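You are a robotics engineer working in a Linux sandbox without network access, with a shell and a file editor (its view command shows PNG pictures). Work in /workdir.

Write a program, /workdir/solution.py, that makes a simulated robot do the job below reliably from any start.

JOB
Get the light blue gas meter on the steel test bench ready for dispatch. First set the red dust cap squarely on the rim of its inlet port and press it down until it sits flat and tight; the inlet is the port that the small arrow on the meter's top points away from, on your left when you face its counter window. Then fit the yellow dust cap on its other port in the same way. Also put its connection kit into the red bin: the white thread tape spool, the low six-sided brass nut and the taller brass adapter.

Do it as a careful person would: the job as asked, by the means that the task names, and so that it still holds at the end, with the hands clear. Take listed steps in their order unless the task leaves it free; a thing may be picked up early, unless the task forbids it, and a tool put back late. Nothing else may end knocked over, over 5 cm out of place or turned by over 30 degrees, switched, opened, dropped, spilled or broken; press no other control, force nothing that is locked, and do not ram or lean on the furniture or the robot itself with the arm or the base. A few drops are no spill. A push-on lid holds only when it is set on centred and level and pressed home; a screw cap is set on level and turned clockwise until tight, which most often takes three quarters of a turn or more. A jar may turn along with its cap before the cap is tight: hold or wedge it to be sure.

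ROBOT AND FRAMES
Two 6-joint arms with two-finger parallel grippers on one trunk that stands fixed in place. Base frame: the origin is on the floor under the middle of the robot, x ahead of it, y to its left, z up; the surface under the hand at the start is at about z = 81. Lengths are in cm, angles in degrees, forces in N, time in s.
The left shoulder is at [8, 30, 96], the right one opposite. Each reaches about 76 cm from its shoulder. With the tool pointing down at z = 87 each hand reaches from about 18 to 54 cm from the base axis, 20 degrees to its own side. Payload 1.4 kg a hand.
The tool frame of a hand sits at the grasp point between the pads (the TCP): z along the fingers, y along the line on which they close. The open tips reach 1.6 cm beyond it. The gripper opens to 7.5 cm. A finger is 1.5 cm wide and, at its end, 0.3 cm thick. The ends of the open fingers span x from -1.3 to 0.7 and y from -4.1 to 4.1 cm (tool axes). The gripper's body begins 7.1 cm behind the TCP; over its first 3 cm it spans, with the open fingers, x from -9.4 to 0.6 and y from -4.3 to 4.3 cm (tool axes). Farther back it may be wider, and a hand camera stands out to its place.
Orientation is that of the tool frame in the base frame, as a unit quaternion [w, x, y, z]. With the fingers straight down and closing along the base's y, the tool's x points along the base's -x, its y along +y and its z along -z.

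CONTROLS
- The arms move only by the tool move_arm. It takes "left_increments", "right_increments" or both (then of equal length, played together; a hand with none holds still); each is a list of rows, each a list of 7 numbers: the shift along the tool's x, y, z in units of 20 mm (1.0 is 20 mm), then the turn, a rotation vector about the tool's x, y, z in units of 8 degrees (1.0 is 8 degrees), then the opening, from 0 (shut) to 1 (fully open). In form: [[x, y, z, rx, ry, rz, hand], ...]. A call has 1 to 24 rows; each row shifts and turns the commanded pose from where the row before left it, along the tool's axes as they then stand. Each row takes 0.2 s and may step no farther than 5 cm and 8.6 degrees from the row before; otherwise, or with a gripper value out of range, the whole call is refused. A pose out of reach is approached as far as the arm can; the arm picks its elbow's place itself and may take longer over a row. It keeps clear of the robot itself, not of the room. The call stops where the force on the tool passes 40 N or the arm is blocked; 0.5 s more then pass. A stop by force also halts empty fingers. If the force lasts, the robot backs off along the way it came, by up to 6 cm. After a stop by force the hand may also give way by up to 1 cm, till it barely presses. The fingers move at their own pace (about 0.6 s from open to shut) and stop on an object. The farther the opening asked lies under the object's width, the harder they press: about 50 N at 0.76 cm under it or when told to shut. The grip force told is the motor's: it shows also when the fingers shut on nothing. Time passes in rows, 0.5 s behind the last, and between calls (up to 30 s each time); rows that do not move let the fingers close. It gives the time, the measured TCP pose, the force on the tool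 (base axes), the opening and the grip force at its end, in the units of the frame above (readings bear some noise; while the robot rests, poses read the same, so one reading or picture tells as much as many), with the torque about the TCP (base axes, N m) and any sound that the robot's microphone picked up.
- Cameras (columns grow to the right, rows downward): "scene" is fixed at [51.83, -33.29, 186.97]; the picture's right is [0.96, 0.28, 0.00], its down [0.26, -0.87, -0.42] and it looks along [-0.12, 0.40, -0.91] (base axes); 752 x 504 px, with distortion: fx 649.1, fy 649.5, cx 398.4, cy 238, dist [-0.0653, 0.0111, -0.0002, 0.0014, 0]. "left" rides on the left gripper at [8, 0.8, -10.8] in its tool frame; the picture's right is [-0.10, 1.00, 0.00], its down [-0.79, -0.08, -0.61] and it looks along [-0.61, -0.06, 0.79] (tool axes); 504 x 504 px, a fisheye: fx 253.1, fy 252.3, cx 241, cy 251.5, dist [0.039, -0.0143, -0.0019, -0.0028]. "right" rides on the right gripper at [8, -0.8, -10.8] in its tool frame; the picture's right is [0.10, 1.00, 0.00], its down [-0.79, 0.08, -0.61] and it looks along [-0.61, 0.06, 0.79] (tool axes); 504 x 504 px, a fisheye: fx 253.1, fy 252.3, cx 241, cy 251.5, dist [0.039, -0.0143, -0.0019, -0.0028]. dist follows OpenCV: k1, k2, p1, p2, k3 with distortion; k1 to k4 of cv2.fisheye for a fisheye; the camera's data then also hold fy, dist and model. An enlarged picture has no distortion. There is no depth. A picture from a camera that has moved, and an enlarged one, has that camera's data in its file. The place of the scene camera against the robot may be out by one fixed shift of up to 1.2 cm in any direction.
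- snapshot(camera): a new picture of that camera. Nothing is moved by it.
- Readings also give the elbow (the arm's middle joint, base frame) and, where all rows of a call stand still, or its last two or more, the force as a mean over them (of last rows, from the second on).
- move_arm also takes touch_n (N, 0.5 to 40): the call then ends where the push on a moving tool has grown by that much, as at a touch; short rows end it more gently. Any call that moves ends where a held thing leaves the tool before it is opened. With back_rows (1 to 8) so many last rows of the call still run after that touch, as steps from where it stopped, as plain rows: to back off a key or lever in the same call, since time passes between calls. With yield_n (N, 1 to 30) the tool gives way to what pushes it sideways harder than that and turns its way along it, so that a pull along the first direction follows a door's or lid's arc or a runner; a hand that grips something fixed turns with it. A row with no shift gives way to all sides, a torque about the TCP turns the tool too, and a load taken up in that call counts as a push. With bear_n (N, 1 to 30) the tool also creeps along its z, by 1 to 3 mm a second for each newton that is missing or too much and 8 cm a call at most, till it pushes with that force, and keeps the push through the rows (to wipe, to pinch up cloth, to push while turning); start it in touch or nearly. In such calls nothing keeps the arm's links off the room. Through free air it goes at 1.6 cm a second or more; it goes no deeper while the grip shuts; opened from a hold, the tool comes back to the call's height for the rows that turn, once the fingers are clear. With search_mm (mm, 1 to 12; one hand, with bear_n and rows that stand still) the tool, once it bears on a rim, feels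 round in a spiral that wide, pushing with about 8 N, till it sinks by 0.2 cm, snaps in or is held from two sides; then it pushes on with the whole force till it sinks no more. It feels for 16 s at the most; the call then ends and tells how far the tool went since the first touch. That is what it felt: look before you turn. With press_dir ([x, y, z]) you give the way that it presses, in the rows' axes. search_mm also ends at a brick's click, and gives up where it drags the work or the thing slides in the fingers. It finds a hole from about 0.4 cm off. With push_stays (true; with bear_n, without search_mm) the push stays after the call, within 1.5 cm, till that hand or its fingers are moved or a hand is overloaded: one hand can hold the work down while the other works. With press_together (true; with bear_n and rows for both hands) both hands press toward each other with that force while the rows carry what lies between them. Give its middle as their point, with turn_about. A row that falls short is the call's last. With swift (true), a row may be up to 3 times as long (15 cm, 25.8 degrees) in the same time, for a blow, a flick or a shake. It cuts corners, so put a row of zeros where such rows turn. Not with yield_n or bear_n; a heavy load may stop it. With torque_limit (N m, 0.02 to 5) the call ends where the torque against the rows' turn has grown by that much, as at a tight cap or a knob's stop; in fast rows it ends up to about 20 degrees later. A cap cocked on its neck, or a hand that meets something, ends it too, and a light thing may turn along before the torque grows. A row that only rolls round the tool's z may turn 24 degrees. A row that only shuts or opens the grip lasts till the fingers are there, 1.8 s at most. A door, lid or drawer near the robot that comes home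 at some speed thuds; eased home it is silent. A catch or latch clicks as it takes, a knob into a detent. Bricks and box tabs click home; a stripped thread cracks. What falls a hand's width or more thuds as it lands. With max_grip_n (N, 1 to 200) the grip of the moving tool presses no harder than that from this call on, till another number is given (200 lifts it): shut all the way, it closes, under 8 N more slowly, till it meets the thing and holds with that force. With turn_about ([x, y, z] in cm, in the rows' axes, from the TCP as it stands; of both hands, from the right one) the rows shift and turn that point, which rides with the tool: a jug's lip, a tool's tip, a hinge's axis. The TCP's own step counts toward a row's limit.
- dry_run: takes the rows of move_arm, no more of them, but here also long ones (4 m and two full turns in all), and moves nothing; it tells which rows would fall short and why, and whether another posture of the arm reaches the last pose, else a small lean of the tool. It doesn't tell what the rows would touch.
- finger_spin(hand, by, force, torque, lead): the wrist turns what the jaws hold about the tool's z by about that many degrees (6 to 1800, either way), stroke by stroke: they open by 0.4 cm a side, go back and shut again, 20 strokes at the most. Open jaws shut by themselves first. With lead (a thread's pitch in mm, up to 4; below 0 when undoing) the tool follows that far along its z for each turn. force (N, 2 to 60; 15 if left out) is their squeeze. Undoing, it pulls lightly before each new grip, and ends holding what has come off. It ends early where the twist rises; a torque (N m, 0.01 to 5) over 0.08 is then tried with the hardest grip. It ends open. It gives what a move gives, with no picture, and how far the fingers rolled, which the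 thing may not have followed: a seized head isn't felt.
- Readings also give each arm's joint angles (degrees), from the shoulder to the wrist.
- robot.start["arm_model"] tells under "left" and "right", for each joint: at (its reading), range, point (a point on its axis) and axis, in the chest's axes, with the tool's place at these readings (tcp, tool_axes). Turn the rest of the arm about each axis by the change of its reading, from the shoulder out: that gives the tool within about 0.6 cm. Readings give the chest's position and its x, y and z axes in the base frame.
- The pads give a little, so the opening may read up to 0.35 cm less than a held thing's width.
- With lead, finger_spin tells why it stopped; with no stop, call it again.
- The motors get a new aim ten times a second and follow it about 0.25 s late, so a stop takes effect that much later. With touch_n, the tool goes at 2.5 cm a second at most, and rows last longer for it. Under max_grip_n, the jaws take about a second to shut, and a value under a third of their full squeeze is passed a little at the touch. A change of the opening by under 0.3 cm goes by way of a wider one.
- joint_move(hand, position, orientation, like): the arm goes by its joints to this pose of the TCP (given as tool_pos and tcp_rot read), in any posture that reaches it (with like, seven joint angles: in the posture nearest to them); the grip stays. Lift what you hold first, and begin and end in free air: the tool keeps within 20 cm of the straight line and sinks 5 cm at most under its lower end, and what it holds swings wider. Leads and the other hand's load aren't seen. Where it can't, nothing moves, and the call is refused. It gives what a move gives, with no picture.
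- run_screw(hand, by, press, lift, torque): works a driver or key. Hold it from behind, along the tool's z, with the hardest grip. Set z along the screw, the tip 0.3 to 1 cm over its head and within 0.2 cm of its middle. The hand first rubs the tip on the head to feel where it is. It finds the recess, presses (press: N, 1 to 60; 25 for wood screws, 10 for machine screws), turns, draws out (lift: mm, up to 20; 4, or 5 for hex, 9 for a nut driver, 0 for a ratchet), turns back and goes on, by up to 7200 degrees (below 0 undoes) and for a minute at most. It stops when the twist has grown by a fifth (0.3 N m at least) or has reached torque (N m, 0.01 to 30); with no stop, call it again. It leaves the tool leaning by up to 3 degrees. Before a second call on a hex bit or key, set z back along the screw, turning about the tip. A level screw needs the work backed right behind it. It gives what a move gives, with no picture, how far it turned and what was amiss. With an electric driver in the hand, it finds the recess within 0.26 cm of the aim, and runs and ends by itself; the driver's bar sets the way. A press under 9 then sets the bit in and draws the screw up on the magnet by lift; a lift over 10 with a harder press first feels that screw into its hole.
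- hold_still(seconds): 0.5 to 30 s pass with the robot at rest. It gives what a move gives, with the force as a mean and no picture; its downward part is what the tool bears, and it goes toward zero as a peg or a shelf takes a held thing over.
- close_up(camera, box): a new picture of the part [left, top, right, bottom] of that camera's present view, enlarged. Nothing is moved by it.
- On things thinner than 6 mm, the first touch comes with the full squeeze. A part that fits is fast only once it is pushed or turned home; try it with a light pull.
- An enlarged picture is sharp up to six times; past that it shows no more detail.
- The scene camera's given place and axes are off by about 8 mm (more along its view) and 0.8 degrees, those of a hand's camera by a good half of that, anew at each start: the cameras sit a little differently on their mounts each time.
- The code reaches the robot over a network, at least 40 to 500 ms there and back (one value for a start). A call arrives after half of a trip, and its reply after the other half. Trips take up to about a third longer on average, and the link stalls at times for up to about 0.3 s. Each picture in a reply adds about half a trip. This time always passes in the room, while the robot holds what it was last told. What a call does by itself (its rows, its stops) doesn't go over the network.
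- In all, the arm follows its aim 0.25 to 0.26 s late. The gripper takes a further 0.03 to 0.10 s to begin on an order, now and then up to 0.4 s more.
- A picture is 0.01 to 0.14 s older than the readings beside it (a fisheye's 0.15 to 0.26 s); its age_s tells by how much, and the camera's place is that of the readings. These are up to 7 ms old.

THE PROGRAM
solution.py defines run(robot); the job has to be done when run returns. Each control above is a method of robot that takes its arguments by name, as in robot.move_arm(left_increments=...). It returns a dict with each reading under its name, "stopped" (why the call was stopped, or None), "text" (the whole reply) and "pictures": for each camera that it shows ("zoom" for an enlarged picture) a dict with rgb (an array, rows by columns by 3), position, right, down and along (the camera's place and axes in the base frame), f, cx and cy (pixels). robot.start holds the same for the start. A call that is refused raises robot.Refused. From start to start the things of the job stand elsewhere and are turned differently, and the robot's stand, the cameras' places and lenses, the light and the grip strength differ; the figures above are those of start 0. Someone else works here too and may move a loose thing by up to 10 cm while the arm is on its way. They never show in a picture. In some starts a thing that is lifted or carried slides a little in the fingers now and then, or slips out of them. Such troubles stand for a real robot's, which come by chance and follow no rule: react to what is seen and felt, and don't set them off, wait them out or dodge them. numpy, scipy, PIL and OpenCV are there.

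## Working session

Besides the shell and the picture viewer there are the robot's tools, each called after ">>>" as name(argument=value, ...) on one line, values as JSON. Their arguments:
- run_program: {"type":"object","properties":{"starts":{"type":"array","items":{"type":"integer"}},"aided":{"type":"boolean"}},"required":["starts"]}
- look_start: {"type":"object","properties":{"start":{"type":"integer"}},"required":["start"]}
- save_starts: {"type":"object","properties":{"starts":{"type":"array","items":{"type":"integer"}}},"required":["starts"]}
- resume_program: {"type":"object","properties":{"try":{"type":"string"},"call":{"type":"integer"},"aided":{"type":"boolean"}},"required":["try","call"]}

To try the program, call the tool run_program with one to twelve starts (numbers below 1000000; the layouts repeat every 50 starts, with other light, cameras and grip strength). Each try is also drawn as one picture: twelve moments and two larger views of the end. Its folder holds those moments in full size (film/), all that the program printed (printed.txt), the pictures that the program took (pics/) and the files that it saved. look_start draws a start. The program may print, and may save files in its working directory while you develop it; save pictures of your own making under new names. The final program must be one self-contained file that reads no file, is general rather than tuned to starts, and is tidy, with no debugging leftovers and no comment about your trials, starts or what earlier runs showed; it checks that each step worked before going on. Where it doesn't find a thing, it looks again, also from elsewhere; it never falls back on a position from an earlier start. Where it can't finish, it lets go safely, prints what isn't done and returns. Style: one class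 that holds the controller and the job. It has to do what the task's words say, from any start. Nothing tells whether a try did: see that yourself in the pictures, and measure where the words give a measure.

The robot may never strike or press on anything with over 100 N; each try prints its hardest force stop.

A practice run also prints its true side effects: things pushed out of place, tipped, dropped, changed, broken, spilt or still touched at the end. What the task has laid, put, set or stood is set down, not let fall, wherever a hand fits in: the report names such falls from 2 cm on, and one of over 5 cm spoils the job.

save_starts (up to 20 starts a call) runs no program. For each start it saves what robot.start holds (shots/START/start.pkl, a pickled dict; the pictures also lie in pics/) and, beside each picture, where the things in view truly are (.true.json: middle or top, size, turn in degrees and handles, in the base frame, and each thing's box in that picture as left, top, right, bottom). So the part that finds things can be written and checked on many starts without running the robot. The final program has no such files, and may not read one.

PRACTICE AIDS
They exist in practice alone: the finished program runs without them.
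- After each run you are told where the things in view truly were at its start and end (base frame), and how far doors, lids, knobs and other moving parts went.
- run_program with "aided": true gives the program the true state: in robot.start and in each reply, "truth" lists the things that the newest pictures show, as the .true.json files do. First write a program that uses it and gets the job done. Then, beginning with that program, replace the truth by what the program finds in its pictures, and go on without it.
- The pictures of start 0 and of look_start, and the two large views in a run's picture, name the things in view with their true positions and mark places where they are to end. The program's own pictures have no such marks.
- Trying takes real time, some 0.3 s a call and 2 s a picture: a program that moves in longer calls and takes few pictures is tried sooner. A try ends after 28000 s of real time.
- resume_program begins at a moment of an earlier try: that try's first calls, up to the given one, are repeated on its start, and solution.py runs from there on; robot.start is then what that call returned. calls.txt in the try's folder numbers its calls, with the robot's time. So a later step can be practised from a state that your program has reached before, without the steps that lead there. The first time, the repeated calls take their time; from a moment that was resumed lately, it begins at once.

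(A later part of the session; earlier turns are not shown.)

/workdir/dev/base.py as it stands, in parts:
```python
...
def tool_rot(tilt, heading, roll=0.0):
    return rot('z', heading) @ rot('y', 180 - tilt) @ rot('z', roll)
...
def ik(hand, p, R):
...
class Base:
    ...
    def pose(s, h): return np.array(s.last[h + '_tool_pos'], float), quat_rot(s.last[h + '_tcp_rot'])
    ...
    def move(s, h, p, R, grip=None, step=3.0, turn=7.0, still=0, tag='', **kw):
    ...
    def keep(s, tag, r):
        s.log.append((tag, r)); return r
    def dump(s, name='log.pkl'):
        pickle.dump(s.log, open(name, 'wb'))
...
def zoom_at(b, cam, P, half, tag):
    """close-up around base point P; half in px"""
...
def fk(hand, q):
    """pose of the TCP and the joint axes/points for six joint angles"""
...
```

View /tmp/a.png

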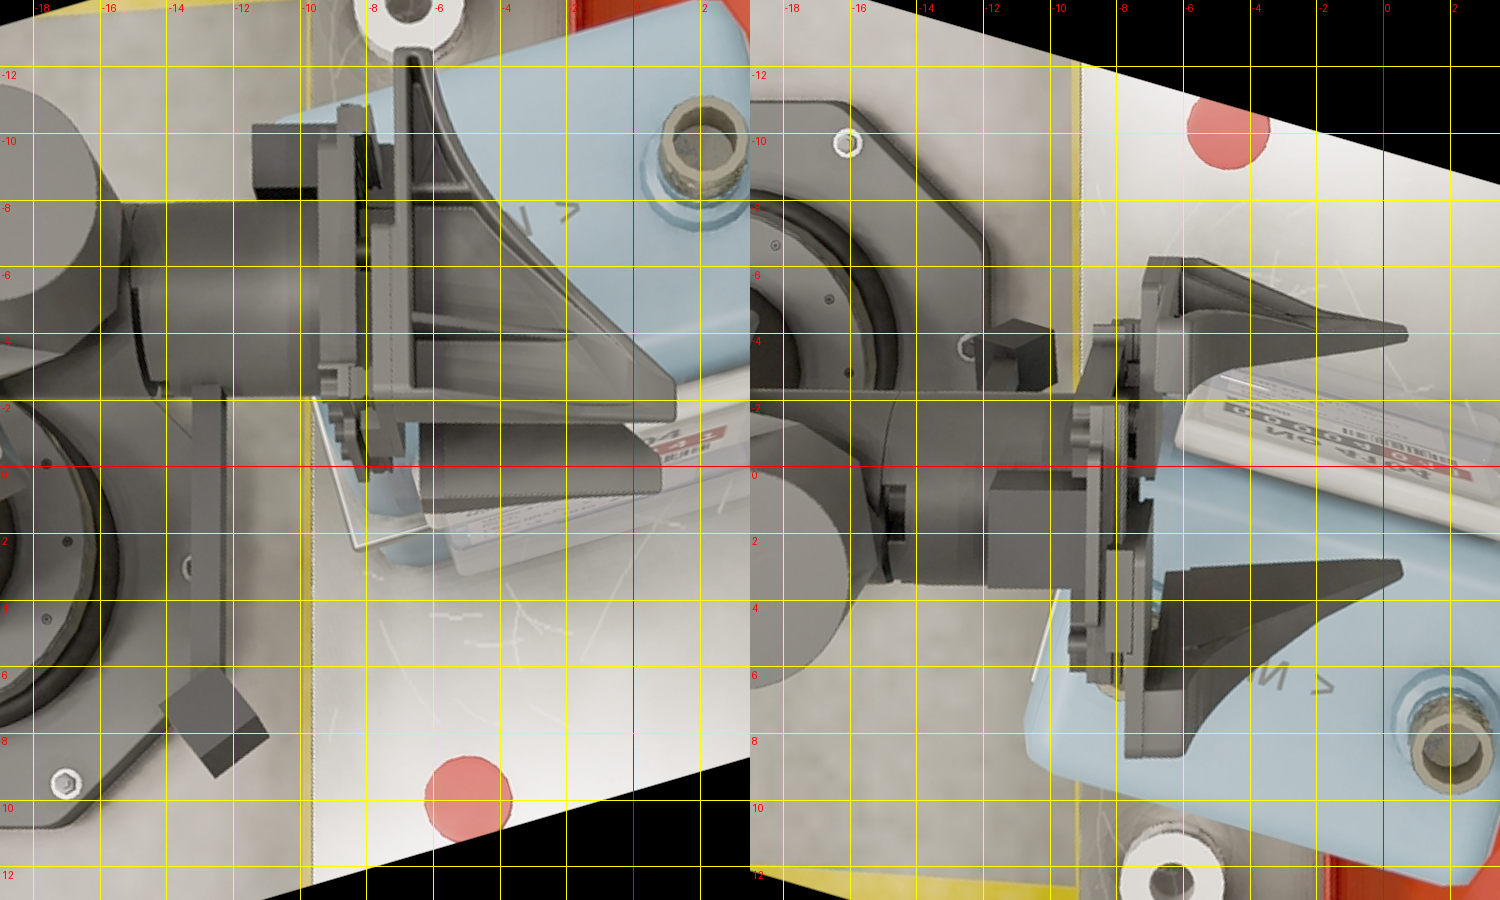

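```bash
cd /workdir/dev; cat > e5.py <<'EOF'
def run(robot):
    b = Base(robot); np.set_printoptions(suppress=True, linewidth=200); rng=np.random.default_rng(1)
    b.report=lambda *a: None
    T={t['name']:t for t in robot.start['truth']['things']} if isinstance(robot.start['truth'],dict) else {t['name']:t for t in robot.start['truth']}
    data=[]
    def mv(h,p,R,**k):
        q0=ik(h,*b.pose(h)); b.move(h,p,R,**k); data.append((h,q0,ik(h,*b.cmd[h]),ik(h,*b.pose(h))))
    try:
        h='left'
        mv(h,[38,30,100],tool_rot(10,0))
        for n,tilt,up in (('flat-cell bin',25,17),('brass adapter',20,9),('union nut',20,8),('thread tape',20,12)):
            c=np.array(T[n]['centre']); hd=np.degrees(np.arctan2(c[1]-30,c[0]-6))
            mv(h,[c[0]-2,c[1]+(3 if 'tape' in n else 0),100],tool_rot(tilt,hd))
            mv(h,[c[0],c[1]+(3 if 'tape' in n else 0),81+up],tool_rot(tilt,hd))
            zoom_at(b,h,c,110 if 'bin' in n else 45,n)
            mv(h,[c[0]-2,c[1]+(3 if 'tape' in n else 0),100],tool_rot(tilt,hd))
        mv(h,[36,36,100],tool_rot(10,10))
        mv(h,[23,47,99],tool_rot(0,45))
        h='right'
        mv(h,[36,-36,100],tool_rot(10,0)); mv(h,[44,-34,116],tool_rot(65,0))
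        for P,R in (([64,-15,117],tool_rot(72,20)),([46,-34,95],tool_rot(65,0))):
            mv(h,[46,-33,116],tool_rot(65,0)); mv(h,P,R)
            q=ik(h,np.array(P,float),R)
            for i in range(16):
                q=q+rng.choice([-1,1],6)*rng.choice([0.15,0.4,1.2,1.8],6)*(0.6 if i%2 else 1)-0.3*(q-ik(h,np.array(P,float),R))
                mv(h,*fk(h,q)[:2])
        mv(h,[36,-38,100],tool_rot(20,-10)); mv(h,[23,-47,99],tool_rot(0,-45))
        b.keep('scene',robot.snapshot(camera='scene'))
        zoom_at(b,'scene',T['flat-cell bin']['centre'],70,'sbin')
    finally:
        b.log.append(('data',data)); b.dump()
EOF
cat base.py e5.py > ../solution.py
```

```text
(no output)
```

>>> run_program(starts=[17,6], aided=true)

```text
start 17: the program ran to its end; ended at 65 s after 61 calls; force stops 0; side effects: none; picture: runs/010_start17/film.png
truly, at the start (base frame, cm): gas meter middle [55.5, -4.7, 95.0], turned 52.0 degrees; thread tape middle [49.0, 16.1, 81.7], turned 42.0 degrees; flat-cell bin middle [60.2, 20.0, 85.0], turned 0.0 degrees; union nut middle [50.2, 29.1, 81.9], turned 92.0 degrees; brass adapter middle [52.8, 41.7, 83.0], turned 165.0 degrees; dust cap middle [51.0, -32.0, 81.8], turned -90.0 degrees; dust cap middle [53.0, -26.0, 81.8], turned -90.0 degrees; clamp button middle [44.6, 42.5, 76.7], slid to -0.0 (shut 0.0, open 0.4); flow nozzle middle [70.7, 31.0, 83.1], turned -90.0 degrees; flow nozzle middle [70.2, 24.0, 83.1], turned -70.0 degrees; left flap latch middle [46.4, 36.8, 58.4], slid to 0.0 (shut 0.0, open 2.0); worn gasket middle [69.7, 14.0, 81.1], turned -90.0 degrees; jack knob middle [74.5, -23.0, 85.2], turned to 1079.3 degrees (shut 0.0, open 1080.0); blanking cap middle [75.0, -42.0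, 81.3], turned -90.0 degrees; gasket middle [71.2, -6.0, 81.1], turned -90.0 degrees; pipe clamp middle [74.9, -51.2, 81.7], turned 110.0 degrees
truly, at the end (base frame, cm): gas meter middle [55.5, -4.7, 95.0], turned 52.0 degrees; thread tape middle [49.0, 16.1, 81.7], turned 42.0 degrees; flat-cell bin middle [60.2, 20.0, 85.0], turned 0.0 degrees; union nut middle [50.2, 29.1, 81.9], turned 92.0 degrees; brass adapter middle [52.8, 41.7, 83.0], turned 165.0 degrees; clamp button middle [44.6, 42.5, 76.7], slid to -0.0 (shut 0.0, open 0.4); dust cap middle [51.0, -32.0, 81.8], turned -90.0 degrees; dust cap middle [53.0, -26.0, 81.8], turned -90.0 degrees
truly, parts that move: clamp button slides from 0 (shut) to 4 (open) mm: -0 at the start, -0 to -0 on the way, -0 at the end; left flap latch slides from 0 (shut) to 20 (open) mm: 0 at the start, 0 to 0 on the way, 0 at the end; jack knob turns from 0 (shut) to 1080 (open) degrees: 1079.3 at the start, 1079.3 to 1079.3 on the way, 1079.3 at the end; clamp ram slides from -1 (shut) to 34 (open) mm: 0 at the start, 0 to 0 on the way, 0 at the end; pipe sealing head slides from 0 (shut) to 9 (open) mm: 3.3 at the start, 3.3 to 3.3 on the way, 3.3 at the end; pick-up head turns from 0 (shut) to 50 (open) degrees: 0 at the start, 0 to 0 on the way, 0 at the end; jack plate slides from 0 (shut) to 24 (open) mm: 24 at the start, 24 to 24 on the way, 24 at the end; jack link turns from -10 (shut) to 1 (open) degrees: -0 at the start, -0 to -0 on the way, -0 at the end

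start 6: the program ran to its end; ended at 82 s after 61 calls; force stops 0; side effects: none; picture: runs/010_start6/film.png
truly, at the start (base frame, cm): gas meter middle [59.1, -4.3, 95.0], turned 157.0 degrees; thread tape middle [50.5, 23.6, 81.7], turned -15.0 degrees; flat-cell bin middle [63.0, 30.3, 85.0], turned -179.0 degrees; union nut middle [51.4, 38.0, 81.9], turned -60.0 degrees; brass adapter middle [47.7, 48.2, 83.0], turned -41.0 degrees; dust cap middle [51.0, -32.0, 81.8], turned -90.0 degrees; dust cap middle [53.0, -26.0, 81.8], turned -90.0 degrees; clamp button middle [44.6, 42.5, 76.7], slid to -0.0 (shut 0.0, open 0.4); left flap latch middle [46.4, 36.8, 58.4], slid to 0.0 (shut 0.0, open 2.0); flow nozzle middle [74.0, 28.9, 83.1], turned -70.0 degrees; flow nozzle middle [74.5, 35.9, 83.1], turned -90.0 degrees; jack knob middle [74.5, -23.0, 85.2], turned to 1079.3 degrees (shut 0.0, open 1080.0); worn gasket middle [73.5, 18.9, 81.1], turned -90.0 degrees; blanking cap middle [75.0, -42.0, 81.3], turned -90.0 degrees; pipe clamp middle [74.9, -51.2, 81.7], turned 110.0 degrees
truly, at the end (base frame, cm): gas meter middle [59.1, -4.3, 95.0], turned 157.0 degrees; thread tape middle [50.5, 23.6, 81.7], turned -15.0 degrees; flat-cell bin middle [63.0, 30.3, 85.0], turned -179.0 degrees; union nut middle [51.4, 38.0, 81.9], turned -60.0 degrees; brass adapter middle [47.7, 48.2, 83.0], turned -41.0 degrees; dust cap middle [51.0, -32.0, 81.8], turned -90.0 degrees; clamp button middle [44.6, 42.5, 76.7], slid to -0.0 (shut 0.0, open 0.4); dust cap middle [53.0, -26.0, 81.8], turned -90.0 degrees
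truly, parts that move: clamp button slides from 0 (shut) to 4 (open) mm: -0 at the start, -0 to -0 on the way, -0 at the end; left flap latch slides from 0 (shut) to 20 (open) mm: 0 at the start, 0 to 0 on the way, 0 at the end; jack knob turns from 0 (shut) to 1080 (open) degrees: 1079.3 at the start, 1079.3 to 1079.3 on the way, 1079.3 at the end; clamp ram slides from -1 (shut) to 34 (open) mm: 0 at the start, 0 to 0 on the way, 0 at the end; pipe sealing head slides from 0 (shut) to 9 (open) mm: 3.3 at the start, 3.3 to 3.3 on the way, 3.3 at the end; pick-up head turns from 0 (shut) to 50 (open) degrees: 0 at the start, 0 to 0 on the way, 0 at the end; jack plate slides from 0 (shut) to 24 (open) mm: 24 at the start, 24 to 24 on the way, 24 at the end; jack link turns from -10 (shut) to 1 (open) degrees: -0 at the start, -0 to -0 on the way, -0 at the end
```

```bash
cd /workdir; ls; ls dev runs; cat dev/base.py
```

```text
dev
pics
runs
shots
solution.py
start0
dev:
base.py
cam.py
e1.py
e2.py
e3.py
e4.py
e5.py
kin.py
reach.py
sheet.py

runs:
002_start0
003_start0
004_start0
005_start0
006_start0
007_start0
008_start0
009_start0
010_start17
010_start6
import numpy as np, cv2, pickle, time
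from scipy.spatial.transform import Rotation as Rot

SIDE = {'left': 1.0, 'right': -1.0}
def rot(axis, deg): return Rot.from_euler(axis, deg, degrees=True).as_matrix()
def tool_rot(tilt, heading, roll=0.0):
    return rot('z', heading) @ rot('y', 180 - tilt) @ rot('z', roll)
def quat_rot(q): return Rot.from_quat([q[1], q[2], q[3], q[0]]).as_matrix()
def rotvec(R): return np.degrees(Rot.from_matrix(R).as_rotvec())
def from_rotvec(v): return Rot.from_rotvec(np.radians(v)).as_matrix()
def ik(hand, p, R):
    s = SIDE[hand]
    W = p + R @ np.array([-4.4, 0, -16.63])
    az = np.degrees(np.arctan2(W[1] - 30 * s, W[0] - 6))
    phi, a, b = Rot.from_matrix(rot('z', -az) @ R).as_euler('YXZ', degrees=True)
    if phi < -60: phi += 360
    r = np.hypot(W[1] - 30 * s, W[0] - 6) - 2 - 7.4 * np.sin(np.radians(phi))
    h = W[2] - 96 - 7.4 * np.cos(np.radians(phi))
    d = np.hypot(r, h); L1, L2 = 26.4, 25.22
    if d > L1 + L2 or d < 3: return None
    bend = np.degrees(np.arccos((d * d - L1 * L1 - L2 * L2) / (2 * L1 * L2)))
    j2 = np.degrees(np.arctan2(r, h) - np.arccos((d * d + L1 * L1 - L2 * L2) / (2 * L1 * d)))
    j3 = bend + 13.76
    return np.array([-s * az, j2, j3, phi - j2 - j3, 90 - s * a, -s * b])
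LO = np.array([-148, -88, 14, -88, 2, -118.]); HI = np.array([173, 118, 175, 88, 178, 118.])
def margin(hand, p, R):
    q = ik(hand, np.array(p, float), R)
    return -99 if q is None else float(min((q - LO).min(), (HI - q).min()))

class Base:
    def __init__(s, robot):
        s.robot = robot; s.last = robot.start; s.log = []
        s.cmd = {h: s.pose(h) for h in SIDE}
        s.grip = {h: 1.0 for h in SIDE}
    def pose(s, h): return np.array(s.last[h + '_tool_pos'], float), quat_rot(s.last[h + '_tcp_rot'])
    def rows(s, h, p, R, grip=None, step=3.0, turn=7.0, start=None):
        p0, R0 = start or s.cmd[h]
        rv = rotvec(R0.T @ R)
        n = max(1, int(np.ceil(max(np.linalg.norm(p - p0) / step, np.linalg.norm(rv) / turn))))
        out = []
        for i in range(n):
            Ri = R0 @ from_rotvec(rv * i / n)
            out.append([*(Ri.T @ (p - p0) / n / 2), *(rv / n / 8), s.grip[h] if grip is None else grip])
        return [[float(x) for x in r] for r in out]
    def move(s, h, p, R, grip=None, step=3.0, turn=7.0, still=0, tag='', **kw):
        p = np.array(p, float)
        rows = s.rows(h, p, R, grip, step, turn)
        if grip is not None: s.grip[h] = grip
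        rows += [[0, 0, 0, 0, 0, 0, s.grip[h]]] * still
        for k in range(0, len(rows), 24):
            s.last = s.robot.move_arm(**{h + '_increments': rows[k:k + 24]}, **kw)
            if s.last['stopped']: break
        s.cmd[h] = (p, R)
        s.report(h, tag)
        return s.last
    def report(s, h, tag):
        p, R = s.cmd[h]; pm, Rm = s.pose(h); L = s.last
        print(f"{L['time']:.1f} {tag} {h} cmd {p.round(2)} err {(pm-p).round(2)} rot {rotvec(Rm@R.T).round(1)} F {L[h+'_contact_force']} op {L[h+'_opening']} q {L[h+'_joint angles']} stop {L['stopped']} pics {list(L.get('pictures',{}))}")
    def keep(s, tag, r):
        s.log.append((tag, r)); return r
    def dump(s, name='log.pkl'):
        pickle.dump(s.log, open(name, 'wb'))
import numpy as np, cv2
class View:
    def __init__(s, pic):
        s.rgb = pic['rgb']; s.pos = np.array(pic['position'], float)
        M = np.array([pic['right'], pic['down'], pic['along']], float).T
        u, _, vt = np.linalg.svd(M); s.R = u @ vt
        s.f = np.array([pic['f'], pic.get('fy', pic['f'])]); s.c = np.array([pic['cx'], pic['cy']])
        s.model = pic.get('model'); s.dist = np.array(pic.get('dist', [0] * 5), float)
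    def project(s, P):
        Q = (np.asarray(P, float) - s.pos) @ s.R
        x, y, z = Q[..., 0], Q[..., 1], Q[..., 2]; k = s.dist
        if s.model == 'fisheye':
            r = np.hypot(x, y) + 1e-12; t = np.arctan2(r, z); t2 = np.minimum(t * t, 2.0)
            g = t * (1 + t2 * (k[0] + t2 * (k[1] + t2 * (k[2] + t2 * k[3])))) / r
            u, v = x * g, y * g
        else:
            z = np.maximum(z, 1e-3); u, v = x / z, y / z
            if s.model:
                r2 = np.minimum(u * u + v * v, 1.5); g = 1 + r2 * (k[0] + r2 * (k[1] + r2 * k[4]))
                u, v = u * g + 2 * k[2] * u * v + k[3] * (r2 + 2 * u * u), v * g + k[2] * (r2 + 2 * v * v) + 2 * k[3] * u * v
        return np.stack([u, v], -1) * s.f + s.c
    def rays(s, px):
        n = (np.asarray(px, float) - s.c) / s.f; k = s.dist
        if s.model == 'fisheye':
            d = np.linalg.norm(n, axis=-1) + 1e-12; t = d.copy()
            for _ in range(8):
                t2 = t * t; t = d / (1 + t2 * (k[0] + t2 * (k[1] + t2 * (k[2] + t2 * k[3]))))
            v = np.concatenate([n * (np.sin(t) / d)[..., None], np.cos(t)[..., None]], -1)
        else:
            if s.model: n = cv2.undistortPoints(n.reshape(-1, 1, 2), np.eye(3), k).reshape(n.shape)
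            v = np.concatenate([n, np.ones(n.shape[:-1] + (1,))], -1); v /= np.linalg.norm(v, axis=-1, keepdims=True)
        return v @ s.R.T
    def hit(s, px, z):
        d = s.rays(px); return s.pos + d * ((z - s.pos[2]) / d[..., 2])[..., None]
    def plan(s, centre, half, z, res, yaw=0.0):
        a = np.arange(-half[0], half[0], res) + res / 2; b = np.arange(-half[1], half[1], res) + res / 2
        A, B = np.meshgrid(a, b); c, sn = np.cos(np.radians(yaw)), np.sin(np.radians(yaw))
        P = np.stack([centre[0] + A * c + B * sn, centre[1] + A * sn - B * c, np.full_like(A, z)], -1)
        m = s.project(P).astype(np.float32)
        return cv2.remap(s.rgb, m[..., 0], m[..., 1], cv2.INTER_LINEAR), P

def zoom_at(b, cam, P, half, tag):
    """close-up around base point P; half in px"""
    if cam == 'scene':
        v = View(b.robot.start['pictures']['scene']) if not hasattr(b,'scene') else b.scene
        px = v.project(P); W, H = 752, 504
    else:
        p, R = b.pose(cam); s = SIDE[cam]
        v = View(dict(rgb=None, position=p + R @ [8, 0.8 * s, -10.8], right=R @ [-0.1 * s, 1, 0], down=R @ [-0.79, -0.08 * s, -0.61], along=R @ [-0.61, -0.06 * s, 0.79], f=253, cx=241, cy=251, model='fisheye', dist=[0.039, -0.0143, -0.0019, -0.0028]))
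        px = v.project(P); W, H = 504, 504
    box = [int(max(0, px[0] - half)), int(max(0, px[1] - half)), int(min(W, px[0] + half)), int(min(H, px[1] + half))]
    r = b.keep(tag, b.robot.close_up(camera=cam, box=box))
    return r
def truth(r, name):
    t = r.get('truth', [])
    if isinstance(t, dict): t = t['things']
    return [x for x in t if x['name'] == name]
def settle(b, h, p, R, tol=0.08, n=4, tag='settle'):
    p = np.array(p, float)
    for i in range(n):
        pm, Rm = b.pose(h); e = p - pm
        if np.linalg.norm(e) < tol: break
        b.move(h, b.cmd[h][0] + e, R, tag=tag)

def fk(hand, q):
    """pose of the TCP and the joint axes/points for six joint angles"""
    s = SIDE[hand]
    R = rot('z', -s * q[0]); o = np.array([6, 30 * s, 96.0])
    axes, pts = [np.array([0, 0, -s])], [o]
    o = o + R @ [2, 0, 0]; axes.append(R[:, 1]); pts.append(o)
    R = R @ rot('y', q[1]); o = o + R @ [0, 0, 26.4]; axes.append(R[:, 1]); pts.append(o)
    R = R @ rot('y', q[2]); o = o + R @ [-6.0, 0, 24.5]; axes.append(R[:, 1]); pts.append(o)
    R = R @ rot('y', q[3]); o = o + R @ [0, 0, 7.4]; axes.append(-s * R[:, 0]); pts.append(o)
    R = R @ rot('x', -s * (q[4] - 90)); axes.append(-s * R[:, 2]); pts.append(o)
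    R = R @ rot('z', -s * q[5])
    return o + R @ [4.4, 0, 16.63], R, np.array(axes), np.array(pts)
def joints(r, h): return np.delete(np.array(r[h + '_joint angles'], float), 2)
```

```bash
cd /workdir; cat dev/e5.py; cat dev/sheet.py; cat dev/reach.py; ls runs/010_start17 runs/010_start17/pics; cat runs/010_start17/printed.txt | head -60
```

```text
def run(robot):
    b = Base(robot); np.set_printoptions(suppress=True, linewidth=200); rng=np.random.default_rng(1)
    b.report=lambda *a: None
    T={t['name']:t for t in robot.start['truth']['things']} if isinstance(robot.start['truth'],dict) else {t['name']:t for t in robot.start['truth']}
    data=[]
    def mv(h,p,R,**k):
        q0=ik(h,*b.pose(h)); b.move(h,p,R,**k); data.append((h,q0,ik(h,*b.cmd[h]),ik(h,*b.pose(h))))
    try:
        h='left'
        mv(h,[38,30,100],tool_rot(10,0))
        for n,tilt,up in (('flat-cell bin',25,17),('brass adapter',20,9),('union nut',20,8),('thread tape',20,12)):
            c=np.array(T[n]['centre']); hd=np.degrees(np.arctan2(c[1]-30,c[0]-6))
            mv(h,[c[0]-2,c[1]+(3 if 'tape' in n else 0),100],tool_rot(tilt,hd))
            mv(h,[c[0],c[1]+(3 if 'tape' in n else 0),81+up],tool_rot(tilt,hd))
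            zoom_at(b,h,c,110 if 'bin' in n else 45,n)
            mv(h,[c[0]-2,c[1]+(3 if 'tape' in n else 0),100],tool_rot(tilt,hd))
        mv(h,[36,36,100],tool_rot(10,10))
        mv(h,[23,47,99],tool_rot(0,45))
        h='right'
        mv(h,[36,-36,100],tool_rot(10,0)); mv(h,[44,-34,116],tool_rot(65,0))
        for P,R in (([64,-15,117],tool_rot(72,20)),([46,-34,95],tool_rot(65,0))):
            mv(h,[46,-33,116],tool_rot(65,0)); mv(h,P,R)
            q=ik(h,np.array(P,float),R)
            for i in range(16):
                q=q+rng.choice([-1,1],6)*rng.choice([0.15,0.4,1.2,1.8],6)*(0.6 if i%2 else 1)-0.3*(q-ik(h,np.array(P,float),R))
                mv(h,*fk(h,q)[:2])
        mv(h,[36,-38,100],tool_rot(20,-10)); mv(h,[23,-47,99],tool_rot(0,-45))
        b.keep('scene',robot.snapshot(camera='scene'))
        zoom_at(b,'scene',T['flat-cell bin']['centre'],70,'sbin')
    finally:
        b.log.append(('data',data)); b.dump()
import sys,pickle
from PIL import Image, ImageDraw
def sheet(path,tags,out='/tmp/a.png',cols=3,size=500):
    L=dict(pickle.load(open(path,'rb')))
    im=Image.new('RGB',(cols*size,((len(tags)-1)//cols+1)*size))
    for j,t in enumerate(tags):
        p=list(L[t]['pictures'].values())[0]; g=Image.fromarray(p['rgb'])
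        if p['position'][2]<150: g=g.rotate(180)
        elif g.size[0]>g.size[1]+50 and 'model' not in p: w=(g.size[0]-g.size[1])//2; g=g.crop((w,0,w+g.size[1],g.size[1]))
        g.thumbnail((size,size)); ImageDraw.Draw(g).text((3,3),t,fill=(255,0,255))
        im.paste(g,((j%cols)*size,(j//cols)*size))
    im.save(out)
if __name__=='__main__': sheet(sys.argv[1],sys.argv[2:])
from base import *
import json
def layout(i):
    T={}
    for c in ('scene','left','right'):
        for t in json.load(open(f'../shots/{i}/pics/000_{c}.true.json'))['things']:
            if t['name']=='gas meter' and t['centre'][2]>100: continue
            T[t['name']+(str(t['centre'][0]) if t['name']=='dust cap' else '')]=t
    return T
def clear(P,c,yaw,other):
    q=rot('z',-yaw)@(P-c)
    def box(q,lo,hi): return np.linalg.norm(np.maximum(0,np.maximum(np.array(lo)-q,q-np.array(hi))))
    d=min(box(q,[-10,-7,-30],[10,7,-3.5]),box(q,[-7,-11,-14],[7,-7,-6]),box(q,[-10.7,-7.7,-18],[10.7,7.7,-16]))
    o=P-other; d=min(d,np.hypot(max(0,np.hypot(*o[:2])-2.2),max(0,o[2]-0.4)))
    return d
if __name__=='__main__':
  for i in range(20):
    T=layout(i); m=T['gas meter']; yaw=m['yaw']; c=np.array(m['centre'])+rot('z',yaw)@[0,1.6,14]
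    for sgn in (-1,1):
        p=c+rot('z',yaw)@[6.5*sgn,0,0]; o=2*c-p
        for hand in ('right',):
          res=[]
          for tilt in range(20,91,5):
            best=None
            for hd in range(-30,100,5):
                R=tool_rot(tilt,hd)
                mg=min(margin(hand,p+[0,0,dz],R) for dz in (-1.0,3))
                if mg<3: continue
                cl=clear(p+[0,0,-0.6]+R@[8,-0.8,-10.8],c,yaw,o)
                if best is None or cl>best[0]: best=(round(cl,1),hd)
            if best: res.append(f'{tilt}:{best[0]}@{best[1]}')
          print(i,p[:2].round(0),'r=%.0f'%np.hypot(p[0]-6,p[1]+30),'yaw',yaw,' '.join(res[:7]))
  for cap in ([46,-32],[48,-21],[51,-37],[53,-26],[58,-31]):
    out=[]
    for tilt in range(30,91,10):
        ok=[hd for hd in range(-60,70,10) if margin('right',[*cap,81.9],tool_rot(tilt,hd))>3]
        out.append(f'{tilt}:{(ok[0],ok[-1],len(ok)) if ok else None}')
    print(cap,out)
runs/010_start17:
calls.txt
film
film.png
log.pkl
pics
printed.txt
solution.py

runs/010_start17/pics:
000_left.json
000_left.png
000_right.json
000_right.png
000_scene.json
000_scene.png
004_zoom.json
004_zoom.png
009_zoom.json
009_zoom.png
014_zoom.json
014_zoom.png
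019_zoom.json
019_zoom.png
071_scene.json
071_scene.png
072_zoom.json
072_zoom.png
```

```bash
cd /workdir/dev; python - <<'E'
import pickle
from PIL import Image
im=Image.new('RGB',(1600,800))
for j,s in enumerate((17,6)):
    L=dict(pickle.load(open(f'../runs/010_start{s}/log.pkl','rb')))
    for i,t in enumerate(['flat-cell bin','brass adapter','union nut','thread tape']):
        p=list(L[t]['pictures'].values())[0]; g=Image.fromarray(p['rgb']).rotate(180); g.thumbnail((400,400)); im.paste(g,(i*400,j*400))
im.save('/tmp/a.png')
im=Image.new('RGB',(1504,1008))
for j,s in enumerate((17,6)):
    L=dict(pickle.load(open(f'../runs/010_start{s}/log.pkl','rb')))
    for i,t in enumerate(['scene','sbin']):
        p=list(L[t]['pictures'].values())[0]; g=Image.fromarray(p['rgb']); im.paste(g,(i*752,j*504))
im.save('/tmp/b.png')
E
```

```text
(no output)
```

View /tmp/a.png

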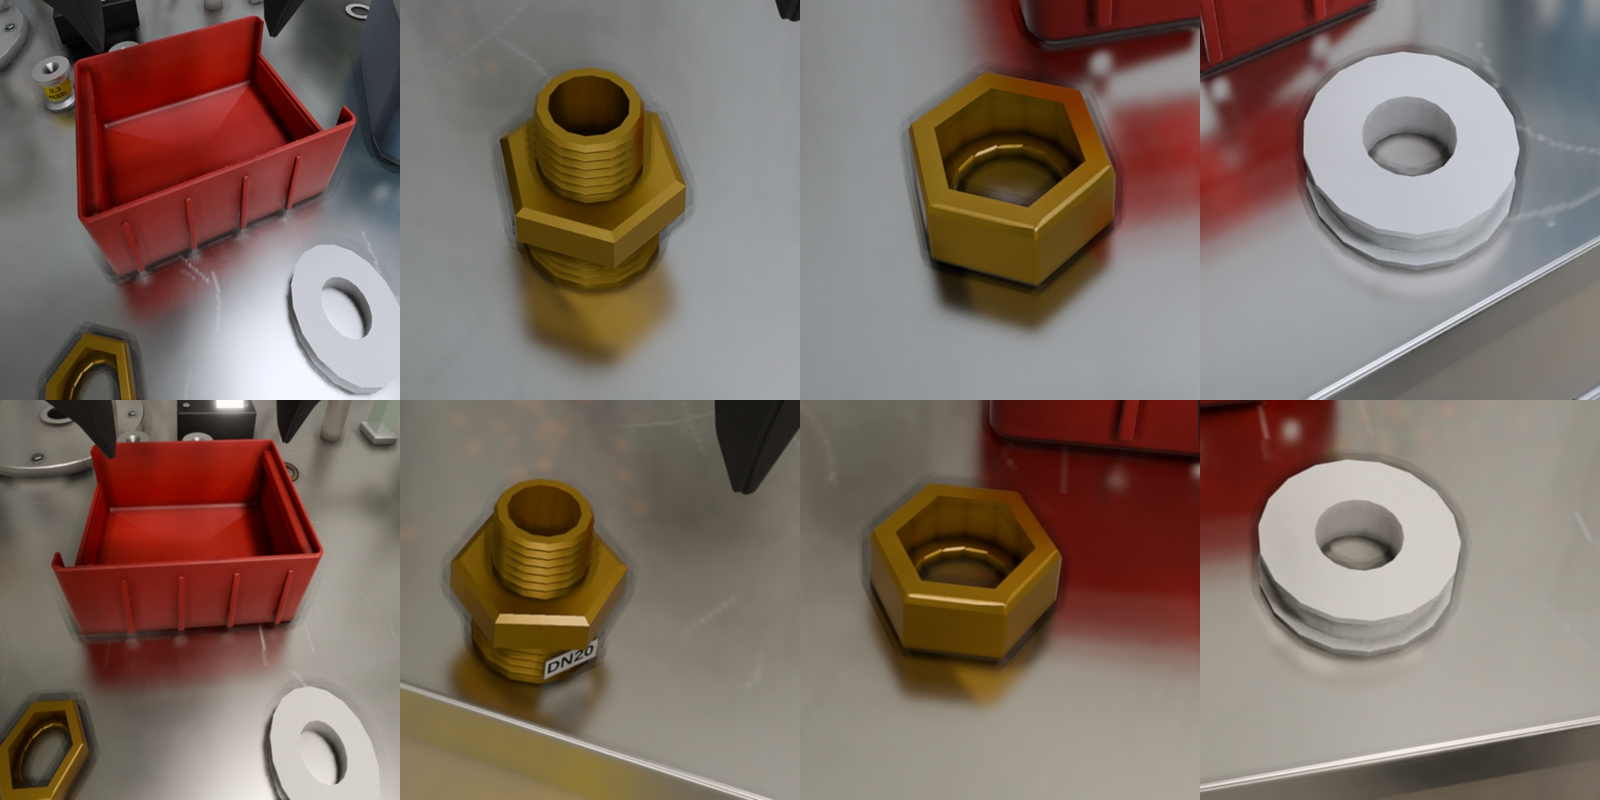

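View /tmp/b.png

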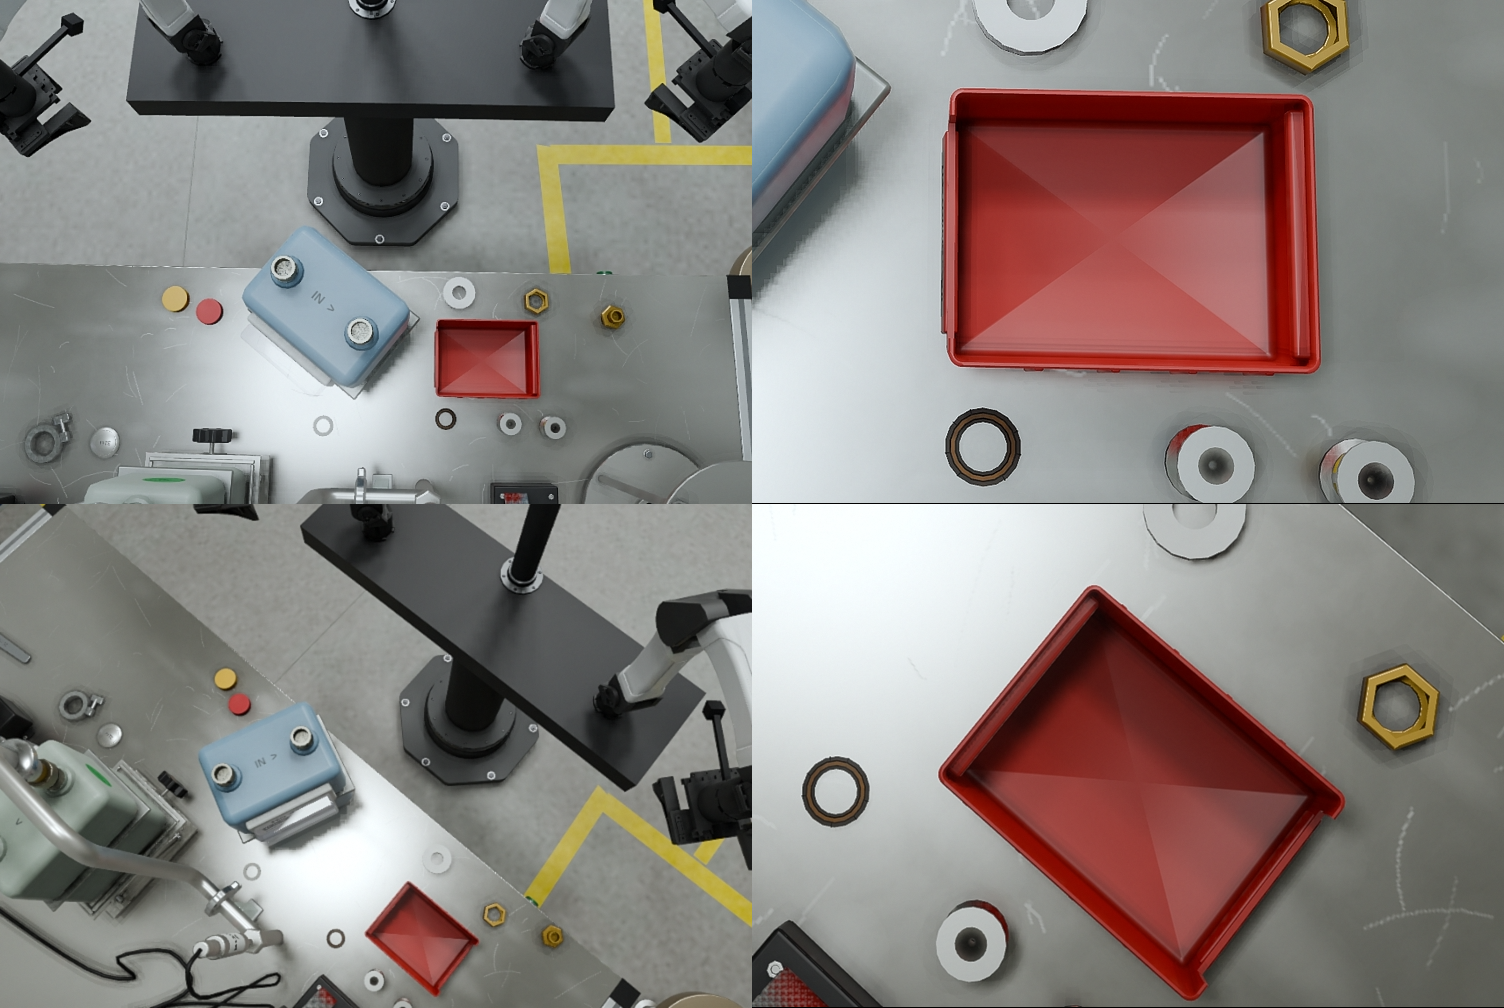

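```bash
cd /workdir/dev; python - <<'E'
import pickle,numpy as np
np.set_printoptions(suppress=True,linewidth=220,precision=2)
for s in (17,6):
    L=dict(pickle.load(open(f'../runs/010_start{s}/log.pkl','rb')))
    print(s)
    for h,q0,qc,qm in L['data']:
        print(h[0],'q',qm.round(0),'cmd-q0',(qc-q0).round(2),' err',(qm-qc).round(2),'moved',(qm-q0).round(2))
E
```

```text
17
l q [ 0. 12. 87. 72. 90. -0.] cmd-q0 [ -0.28 -15.59  -6.23  12.17  -0.34   0.18]  err [ 0.1   0.6   0.47 -0.36 -0.01 -0.24] moved [ -0.18 -14.99  -5.76  11.8   -0.36  -0.06]Traceback (most recent call last):
  File "<stdin>", line 7, in <module>
AttributeError: 'NoneType' object has no attribute 'round'
```

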